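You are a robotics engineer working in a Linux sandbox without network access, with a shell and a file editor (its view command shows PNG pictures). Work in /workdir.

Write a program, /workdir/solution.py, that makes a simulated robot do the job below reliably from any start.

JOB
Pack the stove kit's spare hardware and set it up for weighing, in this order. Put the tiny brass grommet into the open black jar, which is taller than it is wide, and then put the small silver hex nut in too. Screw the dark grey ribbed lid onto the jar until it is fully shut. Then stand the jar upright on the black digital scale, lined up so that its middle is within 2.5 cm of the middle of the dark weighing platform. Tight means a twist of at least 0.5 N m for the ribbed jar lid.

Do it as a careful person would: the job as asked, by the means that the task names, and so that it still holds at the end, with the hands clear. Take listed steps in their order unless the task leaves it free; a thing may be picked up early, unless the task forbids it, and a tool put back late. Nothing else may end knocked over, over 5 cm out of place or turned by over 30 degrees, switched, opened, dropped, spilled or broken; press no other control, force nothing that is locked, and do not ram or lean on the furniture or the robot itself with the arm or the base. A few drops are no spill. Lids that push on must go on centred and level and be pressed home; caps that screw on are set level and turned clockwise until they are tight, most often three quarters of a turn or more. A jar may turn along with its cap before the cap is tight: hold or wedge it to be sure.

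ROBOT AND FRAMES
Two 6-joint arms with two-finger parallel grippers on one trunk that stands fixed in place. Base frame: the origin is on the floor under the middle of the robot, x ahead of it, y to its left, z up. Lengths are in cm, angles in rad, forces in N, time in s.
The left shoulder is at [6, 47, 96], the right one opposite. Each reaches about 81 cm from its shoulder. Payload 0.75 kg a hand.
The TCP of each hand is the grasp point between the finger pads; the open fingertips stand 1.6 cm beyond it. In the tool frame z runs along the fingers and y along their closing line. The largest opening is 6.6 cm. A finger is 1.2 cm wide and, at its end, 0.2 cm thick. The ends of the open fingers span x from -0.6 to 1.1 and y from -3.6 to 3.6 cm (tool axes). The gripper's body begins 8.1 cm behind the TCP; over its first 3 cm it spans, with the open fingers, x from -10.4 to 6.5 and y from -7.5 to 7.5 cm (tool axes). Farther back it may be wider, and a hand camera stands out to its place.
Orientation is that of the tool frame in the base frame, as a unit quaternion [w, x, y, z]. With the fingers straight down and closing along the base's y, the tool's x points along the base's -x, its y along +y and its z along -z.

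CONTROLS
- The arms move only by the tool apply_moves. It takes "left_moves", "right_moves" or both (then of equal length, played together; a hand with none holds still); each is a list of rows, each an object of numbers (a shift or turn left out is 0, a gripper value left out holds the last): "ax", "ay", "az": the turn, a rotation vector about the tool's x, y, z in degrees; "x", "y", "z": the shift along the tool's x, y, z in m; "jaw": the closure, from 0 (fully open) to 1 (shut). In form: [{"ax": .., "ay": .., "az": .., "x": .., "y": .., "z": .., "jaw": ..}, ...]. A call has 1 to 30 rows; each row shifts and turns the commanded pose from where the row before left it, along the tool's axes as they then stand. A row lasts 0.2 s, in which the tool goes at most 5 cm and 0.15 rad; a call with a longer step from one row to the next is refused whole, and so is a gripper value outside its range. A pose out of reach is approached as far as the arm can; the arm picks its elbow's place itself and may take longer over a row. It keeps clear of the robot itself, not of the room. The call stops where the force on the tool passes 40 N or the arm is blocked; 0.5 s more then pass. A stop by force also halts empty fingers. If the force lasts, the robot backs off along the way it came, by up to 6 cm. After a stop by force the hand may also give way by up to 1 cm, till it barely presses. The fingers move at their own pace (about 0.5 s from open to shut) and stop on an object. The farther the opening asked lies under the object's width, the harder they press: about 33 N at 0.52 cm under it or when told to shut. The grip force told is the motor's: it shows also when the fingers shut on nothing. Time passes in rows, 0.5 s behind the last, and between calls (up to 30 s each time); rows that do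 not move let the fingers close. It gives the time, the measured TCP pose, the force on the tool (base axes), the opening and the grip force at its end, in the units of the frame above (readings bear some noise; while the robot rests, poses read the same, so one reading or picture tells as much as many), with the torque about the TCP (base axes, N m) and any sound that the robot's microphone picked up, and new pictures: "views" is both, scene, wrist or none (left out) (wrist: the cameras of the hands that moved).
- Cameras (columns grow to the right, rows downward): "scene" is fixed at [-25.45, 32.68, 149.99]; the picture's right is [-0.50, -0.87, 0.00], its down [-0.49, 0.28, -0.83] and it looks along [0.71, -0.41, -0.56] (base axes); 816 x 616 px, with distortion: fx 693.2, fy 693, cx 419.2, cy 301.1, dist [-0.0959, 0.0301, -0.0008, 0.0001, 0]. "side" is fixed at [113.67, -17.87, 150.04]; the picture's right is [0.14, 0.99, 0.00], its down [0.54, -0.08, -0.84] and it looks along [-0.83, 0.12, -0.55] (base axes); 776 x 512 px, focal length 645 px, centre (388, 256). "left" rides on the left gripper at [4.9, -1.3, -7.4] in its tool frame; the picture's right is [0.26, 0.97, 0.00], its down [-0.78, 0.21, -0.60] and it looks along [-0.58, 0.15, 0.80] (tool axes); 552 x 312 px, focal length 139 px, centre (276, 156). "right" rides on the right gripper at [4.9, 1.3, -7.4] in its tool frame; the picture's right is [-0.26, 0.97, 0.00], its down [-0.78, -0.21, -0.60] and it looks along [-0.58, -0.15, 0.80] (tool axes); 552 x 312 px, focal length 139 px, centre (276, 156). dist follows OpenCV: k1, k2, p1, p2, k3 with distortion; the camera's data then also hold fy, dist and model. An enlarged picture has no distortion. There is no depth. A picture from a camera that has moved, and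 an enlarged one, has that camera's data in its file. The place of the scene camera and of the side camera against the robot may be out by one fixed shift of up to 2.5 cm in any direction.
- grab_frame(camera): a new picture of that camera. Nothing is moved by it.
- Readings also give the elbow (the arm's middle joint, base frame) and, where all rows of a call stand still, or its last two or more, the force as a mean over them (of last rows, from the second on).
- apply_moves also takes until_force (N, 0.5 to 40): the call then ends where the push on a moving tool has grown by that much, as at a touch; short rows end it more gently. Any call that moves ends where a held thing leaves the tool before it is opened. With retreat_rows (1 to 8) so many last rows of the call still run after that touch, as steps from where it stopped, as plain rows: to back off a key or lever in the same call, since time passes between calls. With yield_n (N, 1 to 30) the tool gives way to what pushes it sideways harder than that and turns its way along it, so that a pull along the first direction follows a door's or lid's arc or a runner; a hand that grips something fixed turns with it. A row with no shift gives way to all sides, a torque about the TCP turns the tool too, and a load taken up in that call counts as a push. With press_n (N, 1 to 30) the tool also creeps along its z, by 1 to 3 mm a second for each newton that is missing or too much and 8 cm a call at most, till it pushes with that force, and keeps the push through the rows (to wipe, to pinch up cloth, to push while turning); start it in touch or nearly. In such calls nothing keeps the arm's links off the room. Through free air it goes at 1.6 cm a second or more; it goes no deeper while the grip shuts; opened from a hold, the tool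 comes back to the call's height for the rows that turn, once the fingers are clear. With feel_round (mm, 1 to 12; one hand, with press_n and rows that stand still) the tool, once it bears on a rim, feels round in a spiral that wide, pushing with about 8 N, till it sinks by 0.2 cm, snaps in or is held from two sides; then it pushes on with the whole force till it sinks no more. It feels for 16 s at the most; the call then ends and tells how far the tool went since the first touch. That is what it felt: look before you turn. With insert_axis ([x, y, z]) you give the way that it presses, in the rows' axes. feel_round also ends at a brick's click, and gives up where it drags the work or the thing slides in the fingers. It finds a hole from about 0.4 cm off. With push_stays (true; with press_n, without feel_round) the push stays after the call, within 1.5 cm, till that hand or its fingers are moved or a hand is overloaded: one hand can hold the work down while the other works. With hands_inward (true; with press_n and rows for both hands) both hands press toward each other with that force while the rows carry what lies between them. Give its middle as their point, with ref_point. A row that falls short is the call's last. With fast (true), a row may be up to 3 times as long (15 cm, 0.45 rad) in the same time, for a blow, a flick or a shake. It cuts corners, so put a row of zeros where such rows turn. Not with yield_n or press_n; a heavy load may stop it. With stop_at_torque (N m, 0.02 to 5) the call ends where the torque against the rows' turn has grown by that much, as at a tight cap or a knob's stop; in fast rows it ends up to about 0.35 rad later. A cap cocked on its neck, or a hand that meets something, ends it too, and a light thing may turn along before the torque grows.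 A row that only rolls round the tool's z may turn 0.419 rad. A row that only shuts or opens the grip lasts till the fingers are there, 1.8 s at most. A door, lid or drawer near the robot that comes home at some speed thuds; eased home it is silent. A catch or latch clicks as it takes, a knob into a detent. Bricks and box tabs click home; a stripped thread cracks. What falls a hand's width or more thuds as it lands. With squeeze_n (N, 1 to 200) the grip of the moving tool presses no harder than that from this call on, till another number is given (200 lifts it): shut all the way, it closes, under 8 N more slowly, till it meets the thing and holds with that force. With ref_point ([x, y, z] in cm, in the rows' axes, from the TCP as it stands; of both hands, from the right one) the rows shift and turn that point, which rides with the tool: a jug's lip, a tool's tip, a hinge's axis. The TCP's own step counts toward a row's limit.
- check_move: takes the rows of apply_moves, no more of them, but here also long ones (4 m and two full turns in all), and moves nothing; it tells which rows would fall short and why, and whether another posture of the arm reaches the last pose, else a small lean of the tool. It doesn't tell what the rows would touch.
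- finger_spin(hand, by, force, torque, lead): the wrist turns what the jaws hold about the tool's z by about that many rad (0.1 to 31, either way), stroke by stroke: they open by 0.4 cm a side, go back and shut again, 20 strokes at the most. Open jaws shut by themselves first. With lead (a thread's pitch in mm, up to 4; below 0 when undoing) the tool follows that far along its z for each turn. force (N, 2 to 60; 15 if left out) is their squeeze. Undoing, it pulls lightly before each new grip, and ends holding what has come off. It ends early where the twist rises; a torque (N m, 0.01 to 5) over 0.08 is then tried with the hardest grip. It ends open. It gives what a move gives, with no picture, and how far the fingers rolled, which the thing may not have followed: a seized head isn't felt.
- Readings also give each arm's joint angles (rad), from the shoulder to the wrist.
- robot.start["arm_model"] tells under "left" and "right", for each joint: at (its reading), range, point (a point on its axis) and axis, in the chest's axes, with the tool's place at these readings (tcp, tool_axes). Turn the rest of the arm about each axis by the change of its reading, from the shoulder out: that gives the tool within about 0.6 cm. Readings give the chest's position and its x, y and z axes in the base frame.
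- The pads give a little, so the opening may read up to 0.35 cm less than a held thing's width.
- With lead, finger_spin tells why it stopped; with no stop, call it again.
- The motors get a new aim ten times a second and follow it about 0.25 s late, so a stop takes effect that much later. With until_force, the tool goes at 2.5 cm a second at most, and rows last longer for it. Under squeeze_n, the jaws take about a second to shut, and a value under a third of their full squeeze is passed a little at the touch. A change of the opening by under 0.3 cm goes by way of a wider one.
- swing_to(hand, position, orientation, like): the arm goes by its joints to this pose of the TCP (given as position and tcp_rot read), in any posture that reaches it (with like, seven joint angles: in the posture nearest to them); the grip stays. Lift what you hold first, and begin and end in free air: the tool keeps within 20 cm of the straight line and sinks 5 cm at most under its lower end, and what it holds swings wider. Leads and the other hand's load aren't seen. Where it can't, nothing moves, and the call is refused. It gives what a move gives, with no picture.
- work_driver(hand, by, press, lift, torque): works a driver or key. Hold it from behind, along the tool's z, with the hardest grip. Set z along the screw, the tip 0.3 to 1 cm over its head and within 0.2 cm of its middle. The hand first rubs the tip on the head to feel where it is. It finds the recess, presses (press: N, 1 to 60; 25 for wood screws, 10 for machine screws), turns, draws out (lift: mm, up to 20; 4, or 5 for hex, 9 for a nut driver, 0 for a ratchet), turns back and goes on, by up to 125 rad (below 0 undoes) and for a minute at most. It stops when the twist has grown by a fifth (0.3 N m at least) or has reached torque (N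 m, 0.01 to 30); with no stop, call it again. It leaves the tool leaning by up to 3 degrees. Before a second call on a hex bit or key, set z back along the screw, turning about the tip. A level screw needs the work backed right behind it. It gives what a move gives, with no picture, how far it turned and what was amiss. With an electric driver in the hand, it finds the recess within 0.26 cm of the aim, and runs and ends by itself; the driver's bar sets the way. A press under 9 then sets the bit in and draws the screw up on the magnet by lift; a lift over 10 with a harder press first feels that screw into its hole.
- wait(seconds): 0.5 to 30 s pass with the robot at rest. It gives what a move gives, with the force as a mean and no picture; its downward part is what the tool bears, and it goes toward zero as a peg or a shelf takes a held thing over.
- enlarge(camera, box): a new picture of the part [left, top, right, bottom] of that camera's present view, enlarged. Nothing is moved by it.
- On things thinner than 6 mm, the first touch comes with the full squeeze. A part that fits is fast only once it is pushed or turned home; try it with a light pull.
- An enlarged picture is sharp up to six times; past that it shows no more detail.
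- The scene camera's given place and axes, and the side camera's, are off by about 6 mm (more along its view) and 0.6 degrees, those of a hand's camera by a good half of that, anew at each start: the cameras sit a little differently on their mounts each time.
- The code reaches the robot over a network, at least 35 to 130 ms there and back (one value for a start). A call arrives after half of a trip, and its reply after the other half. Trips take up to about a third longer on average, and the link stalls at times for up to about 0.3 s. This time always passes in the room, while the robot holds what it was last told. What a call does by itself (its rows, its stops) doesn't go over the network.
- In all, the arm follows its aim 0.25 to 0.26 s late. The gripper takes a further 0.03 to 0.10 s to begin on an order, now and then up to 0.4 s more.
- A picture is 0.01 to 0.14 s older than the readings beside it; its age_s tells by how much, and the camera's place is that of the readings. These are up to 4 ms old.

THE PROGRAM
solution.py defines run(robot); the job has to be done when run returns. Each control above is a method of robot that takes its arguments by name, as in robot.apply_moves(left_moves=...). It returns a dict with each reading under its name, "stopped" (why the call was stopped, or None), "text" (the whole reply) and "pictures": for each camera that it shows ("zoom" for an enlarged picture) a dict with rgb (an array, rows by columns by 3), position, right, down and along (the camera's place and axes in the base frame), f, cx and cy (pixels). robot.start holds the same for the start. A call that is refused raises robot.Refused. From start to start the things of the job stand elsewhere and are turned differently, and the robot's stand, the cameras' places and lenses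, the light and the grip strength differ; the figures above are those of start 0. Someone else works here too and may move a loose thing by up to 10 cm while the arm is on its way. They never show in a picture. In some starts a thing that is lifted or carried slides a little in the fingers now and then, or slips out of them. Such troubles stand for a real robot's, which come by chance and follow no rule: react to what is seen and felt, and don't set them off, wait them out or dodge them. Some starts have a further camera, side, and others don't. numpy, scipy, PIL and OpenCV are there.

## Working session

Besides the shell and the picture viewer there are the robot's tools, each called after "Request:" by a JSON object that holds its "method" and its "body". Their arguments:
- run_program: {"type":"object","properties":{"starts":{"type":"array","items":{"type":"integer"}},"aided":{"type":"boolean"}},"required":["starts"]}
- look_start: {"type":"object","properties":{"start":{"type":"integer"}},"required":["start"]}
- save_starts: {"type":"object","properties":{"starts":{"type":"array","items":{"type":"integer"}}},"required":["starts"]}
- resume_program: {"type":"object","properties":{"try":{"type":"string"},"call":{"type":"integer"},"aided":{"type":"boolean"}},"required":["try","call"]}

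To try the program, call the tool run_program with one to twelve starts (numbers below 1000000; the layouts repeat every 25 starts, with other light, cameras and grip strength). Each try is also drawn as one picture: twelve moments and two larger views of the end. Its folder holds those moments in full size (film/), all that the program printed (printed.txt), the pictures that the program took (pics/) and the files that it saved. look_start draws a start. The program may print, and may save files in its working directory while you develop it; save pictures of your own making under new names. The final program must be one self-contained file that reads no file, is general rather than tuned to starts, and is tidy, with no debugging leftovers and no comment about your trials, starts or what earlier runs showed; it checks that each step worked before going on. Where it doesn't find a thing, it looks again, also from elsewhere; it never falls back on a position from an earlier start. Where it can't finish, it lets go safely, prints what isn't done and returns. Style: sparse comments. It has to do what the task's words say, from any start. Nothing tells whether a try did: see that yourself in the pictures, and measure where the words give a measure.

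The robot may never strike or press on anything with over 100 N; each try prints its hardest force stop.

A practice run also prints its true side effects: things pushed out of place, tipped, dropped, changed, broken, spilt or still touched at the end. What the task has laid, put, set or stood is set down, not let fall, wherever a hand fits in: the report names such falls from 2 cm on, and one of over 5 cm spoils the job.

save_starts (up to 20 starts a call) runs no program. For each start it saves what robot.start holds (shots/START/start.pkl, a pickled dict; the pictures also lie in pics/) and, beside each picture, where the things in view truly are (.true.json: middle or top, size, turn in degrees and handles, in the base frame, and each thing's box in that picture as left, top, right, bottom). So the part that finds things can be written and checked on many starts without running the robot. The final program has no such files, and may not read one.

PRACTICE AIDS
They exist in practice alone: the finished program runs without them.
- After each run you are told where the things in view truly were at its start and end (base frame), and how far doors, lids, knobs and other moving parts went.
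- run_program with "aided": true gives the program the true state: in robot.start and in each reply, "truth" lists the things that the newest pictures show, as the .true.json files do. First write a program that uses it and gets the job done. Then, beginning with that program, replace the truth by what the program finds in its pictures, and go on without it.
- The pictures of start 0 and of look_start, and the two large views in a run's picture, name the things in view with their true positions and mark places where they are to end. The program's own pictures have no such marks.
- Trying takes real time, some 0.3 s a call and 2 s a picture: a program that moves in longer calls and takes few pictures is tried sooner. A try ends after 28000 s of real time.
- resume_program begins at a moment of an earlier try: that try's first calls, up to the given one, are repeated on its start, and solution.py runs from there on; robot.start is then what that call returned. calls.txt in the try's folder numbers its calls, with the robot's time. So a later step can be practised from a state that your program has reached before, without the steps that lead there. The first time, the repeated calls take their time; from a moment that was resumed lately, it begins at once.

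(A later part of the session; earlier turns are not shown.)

```bash
cd /workdir && cat src/c_cal.py src/d_see.py
```

```text
def blur(image, sigma):
    return cv2.GaussianBlur(image, (0, 0), sigma)


def ramp(value, low, high):
    return np.clip((value - low) / (high - low), 0, 1)


def finger_pieces(opening):
    """Convex pieces of the two fingers in the tool frame, from the tips back."""
    sections = [(1.6, -0.16, 0.84, 0, 0.16), (-0.4, -0.83, 1.25, 0.18, 1.03), (-3.1, -1.75, 1.8, 0.42, 2.2),
                (-3.9, -2.2, 2.6, 0.4, 2.2), (-4.9, -2.7, 3.0, 0.4, 2.2), (-7.2, -3, 2.4, 0.2, 2.6)]
    return [np.array([(x, side * (opening / 2 + y), s[0]) for s in pair for x in s[1:3] for y in s[3:]])
            for pair in zip(sections, sections[1:]) for side in (1, -1)]


class Shot:
    """A picture of a hand's camera, with the camera's calibrated place."""

    def __init__(self, arm, picture):
        self.arm, self.joints, self.opening = arm, arm.joints, arm.opening
        f, cx, cy = picture["f"], picture["cx"], picture["cy"]
        self.K = np.array([[f, 0, cx - 0.5], [0, picture.get("fy", f), cy - 0.5], [0, 0, 1]])
        self.rgb = np.ascontiguousarray(picture["rgb"])
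        if "dist" in picture:
            self.rgb = cv2.undistort(self.rgb, self.K, np.array(picture["dist"], float))
        if arm.mount is None:
            p, R, _ = arm.chain(self.joints)
            axes = squared_up(np.array([picture["right"], picture["down"], picture["along"]], float).T)
            arm.mount = R.T @ (np.array(picture["position"]) - p), R.T @ axes
        self.slack = np.zeros(6)
        self.place()

    def place(self):
        p, R, self.J = self.arm.true(self.joints)
        self.tool = p + self.slack[:3], rot(self.slack[3:]) @ R
        turn = rot(self.arm.fix[12:])
        self.p = self.carried(TIP + self.arm.fix[9:12] + turn @ (self.arm.mount[0] - TIP))
        self.R = self.tool[1] @ turn @ self.arm.mount[1]

    def carried(self, points):
        return self.tool[0] + points @ self.tool[1].T

    def sensitivity(self):
        """The camera's shift and turn by the arm's calibration values and by the shot's own slack."""
        from_tool, from_tips = np.eye(6), np.eye(6)
        from_tool[:3, 3:] = np.cross(np.eye(3), self.p - self.tool[0]).T
        from_tips[:3, 3:] = np.cross(np.eye(3), self.p - self.carried(TIP)).T
        by_joint = from_tool @ self.J
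        by_sag = by_joint[:, Arm.SAGGING] * self.arm.levers(self.joints)
        return np.hstack([by_joint, by_sag, from_tips @ np.kron(np.eye(2), self.tool[1])]), from_tool

    def pixels(self, points):
        v = (np.asarray(points) - self.p) @ self.R @ self.K.T
        return v[..., :2] / np.maximum(v[..., 2:], 0.2)

    def outline(self, cloud):
        return cv2.convexHull(self.pixels(cloud).astype(np.float32))[:, 0]

    def cover(self, clouds, margin=0):
        """The pixels that these convex bodies cover."""
        mask = np.zeros(self.rgb.shape[:2], np.uint8)
        for cloud in clouds:
            cv2.fillConvexPoly(mask, np.round(self.outline(cloud)).astype(np.int32), 1)
        return cv2.dilate(mask, np.ones((2 * margin + 1,) * 2)) > 0

    def fingers(self):
        return self.cover([self.carried(piece) for piece in finger_pieces(self.opening)], int(self.K[0, 0] / 100) + 2)

    def tints(self):
        """Lightness, redness and yellowness of each pixel against the wood, as log ratios."""
        r, g, b = np.log(blur(self.rgb.astype(np.float32), 0.5) + 6).transpose(2, 0, 1)
        tints = [(r + g + b) / 3, r - g, g - b]
        wood = (tints[0] > 3.9) & (tints[1] > 0.12) & (tints[1] < 0.6) & (abs(tints[2] - 0.1) < 0.25)
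        usual = [np.median(t[wood]) for t in tints] if wood.mean() > 0.02 else [4.85, 0.28, 0.1]
        return [t - u for t, u in zip(tints, usual)]

    def flat(self, image, corner, size, cell, z):
        """The image laid onto the level plane at z (rows along x), and its pixels per cm there."""
        H = self.K @ self.R.T @ np.array([[0, cell, corner[0] - self.p[0]], [cell, 0, corner[1] - self.p[1]],
                                          [0, 0, z - self.p[2]]])
        laid = cv2.warpPerspective(image, H, size[::-1], flags=cv2.INTER_LINEAR | cv2.WARP_INVERSE_MAP)
        i, j = np.ogrid[:size[0], :size[1]]
        depth = H[2, 0] * j + H[2, 1] * i + H[2, 2]
        detail = np.sqrt(abs(np.linalg.det(H)) / np.maximum(depth, 1) ** 3) / cell * (depth > 1)
        laid[depth <= 1] = 0
        return laid, detail

    def edges(self, cloud, image, hidden, reach):
        """Near the outline of a convex body: where the image rises outward, the normals, and how steeply."""
        hull = self.outline(cloud)
        sides = np.roll(hull, -1, 0) - hull
        lengths = np.linalg.norm(sides, axis=1)
        along = np.linspace(0, lengths.sum(), 150, endpoint=False)
        index = np.searchsorted(np.cumsum(lengths), along, "right")
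        tangents = sides[index] / lengths[index, None]
        points = hull[index] + tangents * (along - (np.cumsum(lengths) - lengths)[index])[:, None]
        normals = tangents[:, ::-1] * [1, -1]
        offsets = np.arange(-reach - 1, reach + 1.1, 0.25)
        grid = (points[:, None] + offsets[:, None] * normals[:, None]).astype(np.float32)
        profile = cv2.remap(image, grid, None, cv2.INTER_CUBIC)
        seen = cv2.remap(hidden.astype(np.uint8), grid, None, cv2.INTER_NEAREST, borderValue=1).max(1) == 0
        rise = profile[:, 8:] - profile[:, :-8]
        return (points + offsets[4:-4][rise.argmax(1), None] * normals)[seen], normals[seen], rise.max(1)[seen]

    def trace(self, bodies, mix, spread, reach, hidden):
        """Fits the values of bodies(values), convex clouds, to the edges in a mix of the colours.

        Gives the values and the share of the outlines that lies on edges.
        """
        image = blur(self.rgb.astype(np.float32) @ np.float32(mix), 0.7)
        values, spread = np.zeros(len(spread)), np.array(spread, float)
        scale = self.K[0, 0] / ((bodies(values)[0].mean(0) - self.p) @ self.R[:, 2])

        def misses(values):
            return np.concatenate([(normals * points).sum(1) - (normals @ self.pixels(cloud).T).max(1)
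                                   for cloud, (points, normals, _) in zip(bodies(values), lines)])

        for part in (1, 0.7, 0.4, 0.2, 0):
            lines = [self.edges(cloud, image, hidden, max(2.0, part * reach * scale)) for cloud in bodies(values)]
            weights = ramp(np.concatenate([line[2] for line in lines]), 3, 12)
            if weights.sum() < 15:
                return values, 0.0
            tolerance = max(0.5, 0.1 * part * reach * scale)
            values = least_squares(lambda v: np.r_[weights * np.arcsinh(misses(v) / tolerance), 2 * v / spread], values,
                                   loss="soft_l1", x_scale=spread, max_nfev=15).x
        on_edge = abs(misses(values)) < max(1.0, 0.07 * scale)
        return values, float((weights * on_edge).sum() / max(len(weights), 60))


class Calibration:
    """Fits both arms' errors and the bench's height so that the grain lines up in all shots."""

    CORNER, CELL, SIZE = np.array([14.0, -55.0]), 0.125, (400, 960)
    SLACK = np.array([0.04] * 3 + [0.0015] * 3)

    def __init__(self, arms):
        self.arms, self.shots, self.z = arms, [], BENCH_GUESS

    @staticmethod
    def fingertips(shots):
        """Finds how a camera sits against its fingertips, from shots of them on different grounds."""
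        shot, arm = shots[0], shots[0].arm
        shot.rgb = np.max([s.rgb for s in shots], 0).clip(0, 140)
        pieces = finger_pieces(shot.opening)
        for reach in (0.7, 0.2):
            shot.place()
            shift, share = shot.trace(lambda v: [shot.carried(piece - v) for piece in pieces[:2]], (1, 0, 0), [0.4] * 3,
                                      reach, shot.cover([shot.carried(piece) for piece in pieces[2:]]))
            arm.fix[9:12] += shift
        arm.expected[9:12] = arm.fix[9:12]
        return share > 0.6

    def grain(self, shot):
        laid, detail = shot.flat(blur(shot.rgb.astype(np.float32) + 2, 0.5), self.CORNER, self.SIZE, self.CELL, self.z)
        laid = np.maximum(laid, 1)
        light, soft = np.log(laid.sum(2)), np.log(blur(laid, 1))
        red, warm = soft[..., 0] - soft[..., 1], soft[..., 0] - soft[..., 2]
        usable = (detail > 2.2) & (light > 4.3)
        wood = usable & (red > 0.15) & (red < 0.7)
        if wood.sum() > 200:
            off = [a - np.median(a[wood]) for a in (red, warm, light)]
            wood = usable & (abs(off[0]) < 0.16) & (abs(off[1]) < 0.22) & (abs(off[2] + 0.1) < 0.6)
        mask = cv2.erode(wood.astype(np.uint8), np.ones((7, 7))).astype(np.float32)

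        def mean(image, sigma):
            return blur(image * mask, sigma) / (blur(mask, sigma) + 1e-4)

        band = mean(light, 1) - mean(light, 4)
        return (np.clip(band / np.sqrt(mean(band * band, 6) + 1e-5), -2.5, 2.5) * mask).astype(np.float32), mask

    def matches(self, first, second, reach, half, step):
        """Patches of one grain map found in another: both places and a weight matrix for each."""
        (F, M), (G, N) = first, (np.pad(a, reach) for a in second)
        shared = cv2.blur(M * cv2.dilate(second[1], np.ones((reach, reach))), (2 * half, 2 * half))
        found = []
        for i, j in np.argwhere(shared[half:-half:step, half:-half:step] > 0.5) * step:
            here, there = np.s_[i:i + 2 * half, j:j + 2 * half], np.s_[i:i + 2 * (half + reach), j:j + 2 * (half + reach)]
            f, g = F[here], G[there]
            cross, own, other = (cv2.matchTemplate(a, b, cv2.TM_CCORR)
                                 for a, b in ((g, f), (N[there], f * f), (g * g, M[here])))
            score = cross / np.sqrt((np.maximum(own, 0) + 20) * (np.maximum(other, 0) + 20))
            a, b = np.unravel_index(score.argmax(), score.shape)
            if score[a, b] < 0.45 or min(a, b) < 1 or max(a, b) >= 2 * reach:
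                continue
            k = score[a - 1:a + 2, b - 1:b + 2].astype(float)
            twist = (k[2, 2] + k[0, 0] - k[0, 2] - k[2, 0]) / 4
            peak = -np.array([[k[2, 1] + k[0, 1] - 2 * k[1, 1], twist], [twist, k[1, 2] + k[1, 0] - 2 * k[1, 1]]])
            if np.linalg.eigvalsh(peak)[0] < 0.003:
                continue
            fine = np.linalg.solve(peak, [k[2, 1] - k[0, 1], k[1, 2] - k[1, 0]]) / 2
            if np.abs(fine).max() > 1:
                continue
            energy, index = f * f * N[there][a:a + 2 * half, b:b + 2 * half], np.arange(2 * half)
            middle = np.array([i, j]) + np.array([energy.sum(1) @ index, energy.sum(0) @ index]) / energy.sum()
            spot = self.CORNER + middle * self.CELL
            weight = np.linalg.cholesky(peak * 20 / (1.1 - k[1, 1])).T / self.CELL
            found.append(np.r_[spot, self.z, spot + (np.array([a, b]) - reach + fine) * self.CELL, self.z, weight.ravel()])
        return np.array(found)

    def on_bench(self, shot, rays):
        d = rays @ shot.R.T
        v = d * (self.z - shot.p[2]) / d[:, 2:]
        by_shift = np.concatenate([np.broadcast_to(np.eye(2), (len(d), 2, 2)), -d[:, :2, None] / d[:, 2:, None]], 2)
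        by_turn = by_shift @ np.stack([np.cross(axis, v) for axis in np.eye(3)], 2)
        return (shot.p + v)[:, :2], np.concatenate([by_shift, by_turn], 2)

    def adjust(self, ties, loose):
        count, own = len(self.shots), len(Arm.SPREAD)
        spread = np.r_[1.0, Arm.SPREAD, Arm.SPREAD, np.tile(self.SLACK, count)]
        expected = np.concatenate([[0], *(arm.expected for arm in self.arms), np.zeros(6 * count)])
        for tolerance in np.geomspace(loose, 1.5, 10):
            H, g, fits = np.zeros((6 * count, 6 * count)), np.zeros(6 * count), np.zeros(count)
            for i, j, rays_i, rays_j, weight, span in ties:
                (a, Ja), (b, Jb) = self.on_bench(self.shots[i], rays_i), self.on_bench(self.shots[j], rays_j)
                height = self.shots[i].p[2] + self.shots[j].p[2] - 2 * self.z
                J = np.concatenate([Ja, -Jb], 2)
                J[:, :, [2, 8]] -= (a - b)[..., None] / height
                error, J = (weight @ (a - b)[..., None])[..., 0] * span / height, weight @ J * span / height
                size = (error ** 2).sum(1)
                trusted = (J * (0.3 / (1 + size / tolerance ** 2) ** 2)[:, None, None]).reshape(-1, 12)
                index = np.r_[6 * i:6 * i + 6, 6 * j:6 * j + 6]
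                H[np.ix_(index, index)] += trusted.T @ J.reshape(-1, 12)
                g[index] += trusted.T @ error.ravel()
                fits[[i, j]] += (size < 2).sum()
            A = np.zeros((6 * count, len(spread)))
            A[2::6, 0] = -1
            for i, shot in enumerate(self.shots):
                at, slack = 1 + own * self.arms.index(shot.arm), 1 + 2 * own + 6 * i
                A[6 * i:6 * i + 6, at:at + own], A[6 * i:6 * i + 6, slack:slack + 6] = shot.sensitivity()
            x = np.concatenate([[self.z - BENCH_GUESS], *(arm.fix for arm in self.arms), *(s.slack for s in self.shots)])
            x -= np.linalg.solve(A.T @ H @ A + np.diag(spread ** -2), A.T @ g + (x - expected) / spread ** 2)
            self.z = BENCH_GUESS + x[0]
            for arm, values in zip(self.arms, x[1:1 + 2 * own].reshape(2, own)):
                arm.fix = values
            for shot, values in zip(self.shots, x[1 + 2 * own:].reshape(count, 6)):
                shot.slack = values
                shot.place()
        return fits

    def fit(self):
        """Tells whether the shots of both arms agree well."""
        for reach, half, step, loose in ((32, 28, 36, 60), (10, 20, 28, 15), (4, 20, 20, 3)):
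            grains, ties = [self.grain(shot) for shot in self.shots], []
            for i, a in enumerate(self.shots):
                for j, b in enumerate(self.shots[:i]):
                    found = self.matches(grains[i], grains[j], reach, half, step)
                    if len(found) >= 4:
                        ties.append((i, j, (found[:, :3] - a.p) @ a.R, (found[:, 3:6] - b.p) @ b.R,
                                     found[:, 6:].reshape(-1, 2, 2), a.p[2] + b.p[2] - 2 * self.z))
            fits = self.adjust(ties, loose)
        good = [shot.arm for shot, count in zip(self.shots, fits) if count > 100]
        return all(good.count(arm) >= 5 for arm in self.arms)


def rings(*levels):
    angles = np.linspace(0, 2 * np.pi, 48, endpoint=False)
    return np.array([(radius * np.cos(a), radius * np.sin(a), z) for radius, z in levels for a in angles])


def wooden(light, red, yellow):
    return ramp(abs(red), 0.22, 0.12) * ramp(abs(yellow), 0.2, 0.1) * ramp(light, -1.2, -0.8)


def pale(light, red, yellow):
    return ramp(red, -0.12, -0.22) * ramp(light, 0.1, 0.3) * ramp(yellow, 0.2, 0.1)


def brassy(light, red, yellow):
    return ramp(yellow, 0.1, 0.3) * ramp(red, -0.3, -0.2)


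def silvery(light, red, yellow):
    return ramp(red, -0.1, -0.2) * ramp(light, -0.2, 0.2) * ramp(yellow, 0.15, 0.05)


def grey(light, red, yellow):
    return ramp(red, -0.15, -0.25) * ramp(abs(light + 0.3), 0.8, 0.6)


def slate(light, red, yellow):
    return ramp(red, -0.12, -0.22) * ramp(light, 0.25, 0) * ramp(yellow, 0.15, 0.05)


def black(light, red, yellow):
    return ramp(light, -0.7, -1.1)


def pitch_black(light, red, yellow):
    return ramp(light, -1.0, -1.4)


def map_place(index, z):
    return np.r_[MAP_CORNER + np.array(index) * MAP_CELL, z]


def map_offsets(reach):
    half = int(reach / MAP_CELL)
    return np.mgrid[-half:half + 1, -half:half + 1] * MAP_CELL


def mapped(shot, shades, hidden, z):
    """Maps of some shades and of what is seen at all, and the shot's pixels per cm."""
    tints = shot.tints()
    image = np.dstack([shade(*tints) for shade in shades] + [np.ones_like(tints[0])]) * ~hidden[..., None]
    return shot.flat(image.astype(np.float32), MAP_CORNER, MAP_SIZE, MAP_CELL, z)


def averaged(maps, region):
    """Each shade's mean over a region round every place, and the share of the region that is seen."""
    *sums, seen = cv2.filter2D(maps, -1, region / region.sum()).transpose(2, 0, 1)
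    return [total / np.maximum(seen, 0.05) for total in sums] + [seen]


class Thing:
    """A round thing that stands on the bench: its shape, its look, its grip and where it was last seen."""

    def __init__(self, name, profile, shade, mix, grip, traced=None):
        self.name, self.shade, self.mix, self.grip = name, shade, mix, grip
        self.cloud, self.traced = rings(*profile), rings(*(traced or profile))
        self.radius, self.height = np.max(profile, 0)
        # It is carried this high over what it passes, since it may slide down in the fingers.
        self.leeway = max(1.2, 0.8 * (self.height - grip.height))
        self.least_score = 0.15 if shade is brassy else 0.35
        self.p, self.missed = None, 0

    def ground(self, *tints):
        return np.maximum(wooden(*tints), pale(*tints) * (self.shade is brassy))

    def evidence(self, shot, bench):
        """For each place on the bench: how much the shot looks like the thing there, and how well it is seen."""
        hidden = shot.fingers()
        if self.shade is not black:
            across = int(shot.K[0, 0] / 14)
            hidden |= cv2.morphologyEx(np.uint8(shot.tints()[0] < -1.2), cv2.MORPH_OPEN, np.ones((across, across))) > 0
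        distance = np.hypot(*map_offsets(self.radius + 1.3))
        disc, ring = distance < 0.85 * self.radius, abs(distance - self.radius - 0.8) < 0.35
        top, detail = mapped(shot, (self.shade, self.ground), hidden, bench + self.height)
        inside, _, seen = averaged(top, disc)
        around, ground, _ = averaged(top, ring)
        if self.shade is black:
            inside = np.minimum(inside, averaged(mapped(shot, [black], hidden, bench + self.height / 2)[0], disc)[0])
            around = around / 2
        usual = 0.4 if self.height > 2 * self.radius else 0.8 if self.radius > 1 else 0.95
        score = np.maximum(inside - around, 0) * ramp(ground, usual - 0.45, usual)
        return score, ramp(seen, 0.6, 0.9) * ramp(detail * min(self.radius, 1), 1.2, 5)

    def candidates(self, shots, bench):
        """The likeliest places, each with its score, best first."""
        scores, weights = np.array([self.evidence(shot, bench) for shot in shots]).transpose(1, 0, 2, 3)
        fused, found = (scores * weights).sum(0) / (weights.sum(0) + 0.15), []
        fused[int((FURTHEST - MAP_CORNER[0]) / MAP_CELL):] = 0
        for _ in range(3):
            i, j = np.unravel_index(fused.argmax(), fused.shape)
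            found.append((map_place((i, j), bench), float(fused[i, j])))
            cv2.circle(fused, (int(j), int(i)), int((self.radius + 1.5) / MAP_CELL), 0, -1)
        return found

    def measure(self, shot, p):
        """The place near p at which the outline fits best, and the share of it that lies on edges."""
        spread = [1, 1, 0.3 if self.radius > 2 else 0.01]
        shift, share = shot.trace(lambda v: [self.traced + p + v], self.mix, spread, 0.5, shot.fingers())
        return p + shift * [1, 1, 0], share


class Scale:
    """The scale: a slate-coloured plate with a pale display in front of its platform."""

    HEIGHT = 1.8

    def __init__(self):
        self.p, self.yaw = None, 0.0

    @staticmethod
    def outside(along, across):
        return np.maximum(abs(along + 2.85) - 8.15, abs(across) - 5.75)

    def find(self, shots, bench):
        """Finds the middle of the platform and the way from the display to it."""
        views = [mapped(shot, (slate, pale), shot.fingers(), bench + self.HEIGHT) for shot in shots]
        total = sum(maps * ramp(detail, 1, 6)[..., None] ** 2 for maps, detail in views)
        maps = (total / np.maximum(total[..., 2:], 0.05)).astype(np.float32)
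        x, y = map_offsets(15)

        def fit(yaw):
            along, across = x * np.cos(yaw) + y * np.sin(yaw), abs(y * np.cos(yaw) - x * np.sin(yaw))
            body = self.outside(along, across)
            display = np.maximum(abs(along + 7.95) - 1.2, across - 2.5)
            plate, _, seen = averaged(maps, (body < 0) & (display > 0.3))
            _, lit, shown = averaged(maps, display < 0)
            score = np.maximum(plate - averaged(maps, abs(body - 0.9) < 0.6)[0], 0) * ramp(seen, 0.2, 0.4)
            score *= (lit - averaged(maps, abs(display - 0.4) < 0.3)[1]) * ramp(shown, 0.5, 0.8)
            return score.max(), yaw, np.unravel_index(score.argmax(), score.shape)

        yaw = max(map(fit, np.arange(-np.pi, np.pi, 0.2)))[1]
        score, yaw, index = max(map(fit, yaw + np.linspace(-0.15, 0.15, 11)))
        if score > 0.25:
            self.p, self.yaw = map_place(index, bench + self.HEIGHT), yaw
        return score > 0.25

    def offsets(self):
        """Each place's distance from the platform's middle, along the scale and across it."""
        places = np.indices(MAP_SIZE).transpose(1, 2, 0) * MAP_CELL + MAP_CORNER
        return ((places - self.p[:2]) @ rot(UP * self.yaw)[:2, :2]).transpose(2, 0, 1)

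    def is_clear(self, shot, load):
        """Tells whether no bare bench is seen, past a held load, where the platform should be."""
        maps, _ = mapped(shot, [wooden], shot.fingers() | shot.cover([load], 3), self.p[2])
        wood, seen = averaged(maps, np.hypot(*map_offsets(1)) < 0.9)
        platform = (abs(self.offsets()).max(0) < 4.2) & (seen > 0.6)
        return platform.sum() > 100 and wood[platform].max() < 0.6

    def place_of(self, shot, jar):
        """Where the closed jar stands upright on the scale, or None."""
        distance, hidden = np.hypot(*map_offsets(4)), shot.fingers()
        disc, ring = distance < jar.radius - 0.1, abs(distance - jar.radius - 0.5) < 0.4
        foot, top = (mapped(shot, [shade], hidden, self.p[2] + z)[0] for shade, z in ((pitch_black, 0), (grey, jar.height)))
        score = (averaged(foot, disc)[0] - averaged(foot, ring)[0] / 2) * averaged(top, disc)[0]
        score *= self.outside(*self.offsets()) < 0
        return map_place(np.unravel_index(score.argmax(), score.shape), self.p[2]) if score.max() > 0.45 else None


# The fingertips' height over a thing's foot, their opening before the grip, the squeeze and the held width.
Grip = namedtuple("Grip", "height opening squeeze width")


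def the_things():
    wide = (5.1, 5.9)
    return (Thing("grommet", [(0.67, 0), (0.65, 0.3), (0.4, 0.7)], brassy, (0, -0.8, 1.3), Grip(-0.3, 3.2, 8, (0.5, 1.5))),
            Thing("nut", [(0.9, 0), (0.9, 0.8)], silvery, (0, 0, -1), Grip(-0.3, 3.2, 8, (0.6, 2.0)), [(0.85, 0.8)]),
            Thing("lid", [(2.8, 0), (2.8, 1.7)], grey, (1, 0, -0.4), Grip(0.6, OPEN, 200, wide)),
            Thing("jar", [(2.8, 0.2), (2.78, 5.6), (2.49, 7.6)], black, (1, 0, 0), Grip(4, OPEN, 200, wide)),
            Thing("closed jar", [(2.8, 0), (2.8, 8)], grey, (1, 0, -0.4), Grip(4, OPEN, 200, wide)))
```

```bash
cd /workdir && cat src/e_job.py
```

```text
def hand_points(opening):
    """Points on the fingers, and on the rail, camera and body of a hand, in the tool frame."""
    steps = np.linspace(0, 1, 4)[:, None, None]
    fingers = [(piece[:4] + steps * (piece[4:] - piece[:4])).reshape(-1, 3) for piece in finger_pieces(opening)]
    boxes = [((-3, 2.5), (-7.5, 7.5), (-10.3, -7.3)), ((4.4, 6.8), (-2.7, 2.7), (-9.1, -6.7)),
             ((-10.4, -3), (-2.1, 2.1), (-16, -10))]
    body = [np.stack(np.meshgrid(*(np.linspace(*span, 5) for span in box)), -1).reshape(-1, 3) for box in boxes]
    return np.vstack(fingers), np.vstack(body)


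class Load:
    """A held thing: where it came from, and how it sits in the tool frame."""

    def __init__(self, arm, thing):
        p, R = arm.pose
        self.arm, self.thing, self.origin, self.level = arm, thing, thing.p, thing.p[2]
        self.middle = R.T @ (thing.p + thing.height / 2 * UP - p) * [1, 0, 1]
        self.axes = R.T @ rot(UP * arm.bearing(thing.p))

    def pose(self, place):
        """The hand's pose that has the thing upright with its foot at a place."""
        R = rot(UP * self.arm.bearing(place)) @ self.axes.T
        return place + self.thing.height / 2 * UP - R @ self.middle, R

    def foot(self, p, R):
        return p + R @ self.middle - self.thing.height / 2 * UP

    def cloud(self, shot, v=(0, 0, 0, 0)):
        body = (self.thing.cloud - self.thing.height / 2 * UP) @ (rot([0, v[3], 0]) @ self.axes).T
        return shot.carried(self.middle + v[:3] + body)

    def remeasure(self, shot):
        """Finds how the thing now sits between the fingers."""
        v, share = shot.trace(lambda v: [self.cloud(shot, v)], self.thing.mix, [0.3, 0.1, 0.3, 0.15], 0.8, shot.fingers())
        if share > 0.5:
            self.middle, self.axes = self.middle + v[:3], rot([0, v[3], 0]) @ self.axes
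        return share > 0.5


class Hands:
    """Looking at, picking up and setting down the things on the bench."""

    # x, y, height over the bench, outward tilt and roll of the left hand; the right one mirrors them.
    VIEWS = [(38, 32, 24, 0.1, 0), (43, 16, 24, 0.25, 0), (50, 10, 19, 0.6, 0), (35, 3, 18, 0.15, 0),
             (32, 12, 16, 0, 1.7), (32, 24, 22, 0, 2.8), (28, 26, 14, -0.15, 0.3), (34, 20, 16, 0, -1.7)]
    TRAVEL, REACH = 13.0, 58.2

    def __init__(self, robot):
        self.link = Link(robot)
        self.arms = [Arm(self.link, "left"), Arm(self.link, "right")]
        self.bench, self.shots, self.loose = BENCH_GUESS, [], []

    def other(self, arm):
        return self.arms[1 - self.arms.index(arm)]

    def nearest(self, p):
        return min(self.arms, key=lambda arm: arm.distance(p))

    def shot(self, arm):
        return Shot(arm, self.link.call("grab_frame", camera=arm.name)["pictures"][arm.name])

    def close_up(self, shot, cloud, margin):
        size = np.array(shot.rgb.shape[1::-1])
        pixels = shot.pixels(cloud)
        low, high = pixels.min(0), pixels.max(0)
        span = size * np.clip(margin * ((high - low) / size).max(), 1 / 6, 1)
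        corner = np.clip((low + high - span) / 2, 0, size - span)
        box = [int(v) for v in np.r_[corner, corner + span]]
        return Shot(shot.arm, self.link.call("enlarge", camera=shot.arm.name, box=box)["pictures"]["zoom"])

    def in_reach(self, arm, p, R):
        """The pose with its fingers swung outward as far as its reach needs."""
        for _ in range(30):
            if arm.stretch(p, R) <= self.REACH:
                break
            R = rot(np.cross(heading(arm.bearing(p)), UP) * 0.03) @ R
        return p, R

    def rise(self, arm):
        p, R = arm.goal
        if p[2] < self.bench + self.TRAVEL - 0.5:
            arm.move(self.in_reach(arm, np.r_[p[:2], self.bench + self.TRAVEL], R), free=False)

    def park(self, arm):
        p = np.array([26, 36 * arm.side, self.bench + 24])
        if np.linalg.norm(arm.goal[0] - p) > 3:
            self.rise(arm)
            arm.move((p, facing(arm.bearing(p))))

    def travel(self, arm, p, R):
        """Goes to a pose over the tops of the things."""
        self.park(self.other(arm))
        if gap(arm.goal[0], p) > 2.5:
            self.rise(arm)
            arm.move(self.in_reach(arm, np.r_[p[:2], max(p[2], self.bench + self.TRAVEL)], R), (p, R))
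        else:
            arm.move((p, R), pace=1.5, free=False)

    def view(self, arm, x, y, height, tilt, roll):
        p = np.array([x, y * (1 if arm.side > 0 else -0.8), self.bench + height])
        self.park(self.other(arm))
        self.rise(arm)
        arm.move((p, facing(arm.bearing(p) + roll * arm.side, tilt, arm.bearing(p))))

    def calibrate(self):
        calibration = Calibration(self.arms)
        for arm in self.arms:
            arm.fix, arm.expected = np.zeros((2, len(Arm.SPREAD)))
            arm.resume()
            arm.jaws(OPEN)
        for arm in self.arms:
            tips = []
            for index, view in enumerate(self.VIEWS):
                self.view(arm, *view)
                shot = self.shot(arm)
                calibration.shots.append(shot)
                if index in (0, 3, 6, 7):
                    tips.append(self.close_up(shot, shot.carried(np.vstack(finger_pieces(OPEN)[:2])), 1.5))
            if not calibration.fingertips(tips):
                raise Trouble("the fingertips weren't seen")
        for shot in calibration.shots:
            shot.place()
        if not calibration.fit():
            raise Trouble("the pictures of the bench don't agree")
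        self.bench, self.shots = calibration.z, calibration.shots

    def spot(self, arm, thing, within=14):
        """Looks for a thing from where the hand is and measures its place; notes big things that were moved."""
        shot = self.shot(arm)
        for other in self.loose:
            if other is not thing and other.radius > 2:
                p, score = other.candidates([shot], self.bench)[0]
                if score > 0.6 and 1.5 < gap(p, other.p) < 14:
                    other.p = p
        for p, score in thing.candidates([shot], self.bench):
            if score > thing.least_score and gap(p, thing.p) < within:
                p, share = thing.measure(self.close_up(shot, thing.cloud + p, 1.8), p)
                if share > 0.55:
                    thing.p = p
                    return True
        return False

    def confirm(self, arm, thing):
        """Makes sure at the last moment that a thing hasn't been moved."""
        p, share = thing.measure(self.close_up(self.shot(arm), thing.cloud + thing.p, 1.6), thing.p)
        if share < 0.4 or gap(p, thing.p) > 0.6:
            raise Trouble(f"the {thing.name} isn't under the hand")

    def search(self, thing):
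        """Looks for a thing from further back, and then all over the bench."""
        first = self.nearest(thing.p)
        first = self.other(first) if self.other(first).load else first
        R = facing(first.bearing(thing.p))
        self.travel(first, *self.in_reach(first, thing.p + 6 * R[:, 0] + 19 * UP, R))
        if self.spot(first, thing):
            return True
        for arm in (first, self.other(first)):
            for view in self.VIEWS:
                self.view(arm, *view)
                if self.spot(arm, thing, np.inf):
                    return True
        return False

    def hover(self, arm, thing, plan):
        """Measures a thing from a planned pose above it, and follows it if it has been moved."""
        start = thing.p
        for _ in range(4):
            before = thing.p
            self.travel(arm, *self.in_reach(arm, *plan()))
            if not self.spot(arm, thing):
                if not self.search(thing):
                    raise Lost(f"the {thing.name} wasn't found")
            elif gap(before, thing.p) < 1.2:
                return
            if arm.distance(thing.p) > max(arm.distance(start) + 2, 53):
                break
        raise Trouble(f"the {thing.name} isn't where it was")

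    def grip_pose(self, place, R, height, across=TIP[0]):
        """The pose that has the fingertips round an upright axis at place, their lowest edge at this height."""
        p = place - R @ [across, 0, TIP[2]]
        p[2] = place[2] + height - (finger_pieces(0)[0] @ R.T)[:, 2].min()
        return p, R

    def room(self, thing, points):
        """The least distance of some points from the other things on the bench."""
        return min((np.maximum(np.linalg.norm((points - other.p)[:, :2], axis=1) - other.radius,
                               points[:, 2] - self.bench - other.height).min()
                    for other in self.loose if other is not thing), default=np.inf)

    def clearance(self, thing, p, R):
        fingers, body = (p + points @ R.T for points in hand_points(thing.grip.opening))
        return min(body[:, 2].min() - self.bench, self.room(thing, np.vstack([fingers, body])))

    def in_sight(self, arm, thing, p, R):
        return self.room(thing, np.linspace(p + R @ arm.mount[0], thing.p + thing.height * UP, 20)) > 0.6

    def lean_for(self, arm, place, height, roll=0.0):
        """The hand's orientation with the least tilt about its closing line that reaches a place, or None."""
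        for tilt in np.arange(0, 1, 0.02) * np.sign(np.cos(roll)):
            R = facing(arm.bearing(place) + roll, tilt)
            if arm.stretch(*self.grip_pose(place, R, height)) <= self.REACH:
                return R
        return None

    def plan_grip(self, arm, thing):
        """The orientation for a grip from above that keeps the hand and its view clearest of the other things."""
        plans, favoured = [], (0, 0, 1.2, -1.2)[thing.missed % 4]
        for roll in np.arange(-2.4, 2.41, 0.2):
            R = self.lean_for(arm, thing.p, thing.grip.height + 1.5, roll)
            if R is not None:
                pose = self.grip_pose(thing.p, R, thing.grip.height)
                clear = min(self.clearance(thing, *pose), 1.5) + 0.5 * self.in_sight(arm, thing, *pose)
                plans.append((clear - 0.2 * abs(roll - favoured) + 3 * (-R[2, 2] - 1), R))
        if not plans:
            raise Trouble(f"the {thing.name} is out of reach")
        return max(plans, key=lambda plan: plan[0])[1]

    def poise(self, arm, thing, R):
        """Brings the fingertips just over a thing; gives the pose for gripping it."""
        grip = thing.grip
        across = np.clip(TIP[0] - 0.9 * R[2, 0], -0.1, 0.8) if thing.radius < 2 else 0.1
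        p, R = self.grip_pose(thing.p, R, grip.height, across)
        arm.jaws(grip.opening)
        above = self.in_reach(arm, p + (thing.height - grip.height + 0.7) * UP, R)
        arm.move(self.in_reach(arm, np.r_[p[:2], arm.goal[0][2]], R), above, pace=2)
        arm.settle(0.12)
        return p, R

    def take(self, arm, thing, p, R):
        arm.move((p, R), pace=0.8, free=False)
        lag = -arm.miss()[0][2]
        if lag > 0.55 - min(thing.grip.height, 0):
            raise Trouble(f"the fingers didn't get down beside the {thing.name}")
        if thing.radius > 2:
            arm.settle(0.15, 3)
        elif lag > 0.2:
            # Small parts are pinched with the fingertips on the bench, but not pressing on it.
            p = p + (lag - 0.15) * UP
            arm.move((p, R), free=False)
        if not thing.grip.width[0] < arm.jaws(0, thing.grip.squeeze) < thing.grip.width[1]:
            raise Trouble(f"the {thing.name} wasn't gripped well")
        arm.load = Load(arm, thing)
        self.loose.remove(thing)
        arm.move((p + 1.2 * UP, R), pace=1, free=False)
        self.check_load(arm)

    def pick(self, arm, thing, orient=None):
        orient = orient or (lambda: self.plan_grip(arm, thing))
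        arm.jaws(OPEN)
        self.hover(arm, thing, lambda: self.grip_pose(thing.p, orient(), max(9.5, thing.height + 3)))
        pose = self.poise(arm, thing, orient())
        thing.missed += 1
        if self.in_sight(arm, thing, *arm.pose):
            self.confirm(arm, thing)
        self.take(arm, thing, *pose)
        thing.missed = 0

    def check_load(self, arm):
        if not arm.holding:
            raise Trouble(f"the {arm.load.thing.name} has slipped")

    def let_go(self, arm, opening):
        """Opens the fingers and counts what they held as standing under them."""
        load, arm.load = arm.load, None
        if load:
            load.thing.p = np.r_[load.foot(*arm.pose)[:2], self.bench]
            self.loose.append(load.thing)
        arm.jaws(opening)

    def carry(self, arm, place):
        """Carries the load low over the bench to a place."""
        load = arm.load
        foot = load.foot(*arm.goal)
        path = np.linspace(foot, place, 30)
        tops = [self.bench + other.height for other in self.loose
                if min(gap(other.p, point) for point in path) < other.radius + load.thing.radius + 3]
        load.level = max(load.level, place[2], *tops)
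        z = max(load.level + load.thing.leeway, foot[2])
        arm.move(*(self.in_reach(arm, *load.pose(np.r_[end[:2], z])) for end in (foot, place)), pace=2)
        self.check_load(arm)

    def lower(self, arm, place, start, firm=0.3):
        """Lowers the load at a place till it bears on something; gives its height over the place there."""
        least = 0.3
        for height in np.arange(start, -1.3, -0.3):
            arm.move(arm.load.pose(place + height * UP), pace=0.5, free=False)
            self.check_load(arm)
            lag = -arm.miss()[0][2]
            if lag > least + (0.3 if height + lag < 0.7 else firm):
                break
            least = min(least, lag)
        return height + lag

    def set_down(self, arm, place):
        """Stands the load at a place, lets go and draws the fingers up off it."""
        thing = arm.load.thing
        p, R = arm.load.pose(place)
        arm.move((p + (thing.leeway - 0.4) * UP, R), pace=1.2, free=False)
        arm.settle(0.2, 3)
        self.lower(arm, place, thing.leeway - 0.8, 0.7)
        self.let_go(arm, thing.grip.opening)
        arm.move(self.in_reach(arm, p + (thing.height - thing.grip.height + 1.5) * UP, R), pace=1.2, free=False)

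    def free_place(self, thing, suits):
        """The nearest place that suits, on bare wood and well clear of the other things."""
        bare = np.max([mapped(shot, [wooden], shot.fingers(), self.bench)[0][..., 0] for shot in self.shots], 0)
        disc = np.hypot(*map_offsets(6)) < thing.radius + 2.5
        share = cv2.filter2D(bare, -1, disc / disc.sum())[::3, ::3]
        places = sorted((map_place(3 * index, self.bench) for index in np.argwhere(share > 0.95)),
                        key=lambda p: gap(p, thing.p))
        for p in places:
            if suits(p) and all(gap(p, other.p) > thing.radius + other.radius + 3.5
                                for other in self.loose if other is not thing):
                return p
        raise Trouble(f"there is no free place for the {thing.name}")

    def bring(self, thing, beyond):
        """Moves a thing, if it has to be, to where beyond(place) isn't over zero."""
        if beyond(thing.p) > 0:
            arm = self.nearest(thing.p)
            place = self.free_place(thing, lambda p: beyond(p) < -2.5 and arm.distance(p) < max(arm.distance(thing.p), 54))
            self.pick(arm, thing)
            self.carry(arm, place)
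            self.set_down(arm, place)

    def recover(self):
        """Puts back what a hand still holds, and takes the hands up out of the way."""
        for arm in self.arms:
            if arm.holding:
                self.carry(arm, arm.load.origin)
                self.set_down(arm, arm.load.origin)
            elif arm.load or arm.width < 1:
                self.let_go(arm, arm.opening + 0.6 if arm.opening < 3 else OPEN)
            self.rise(arm)
```

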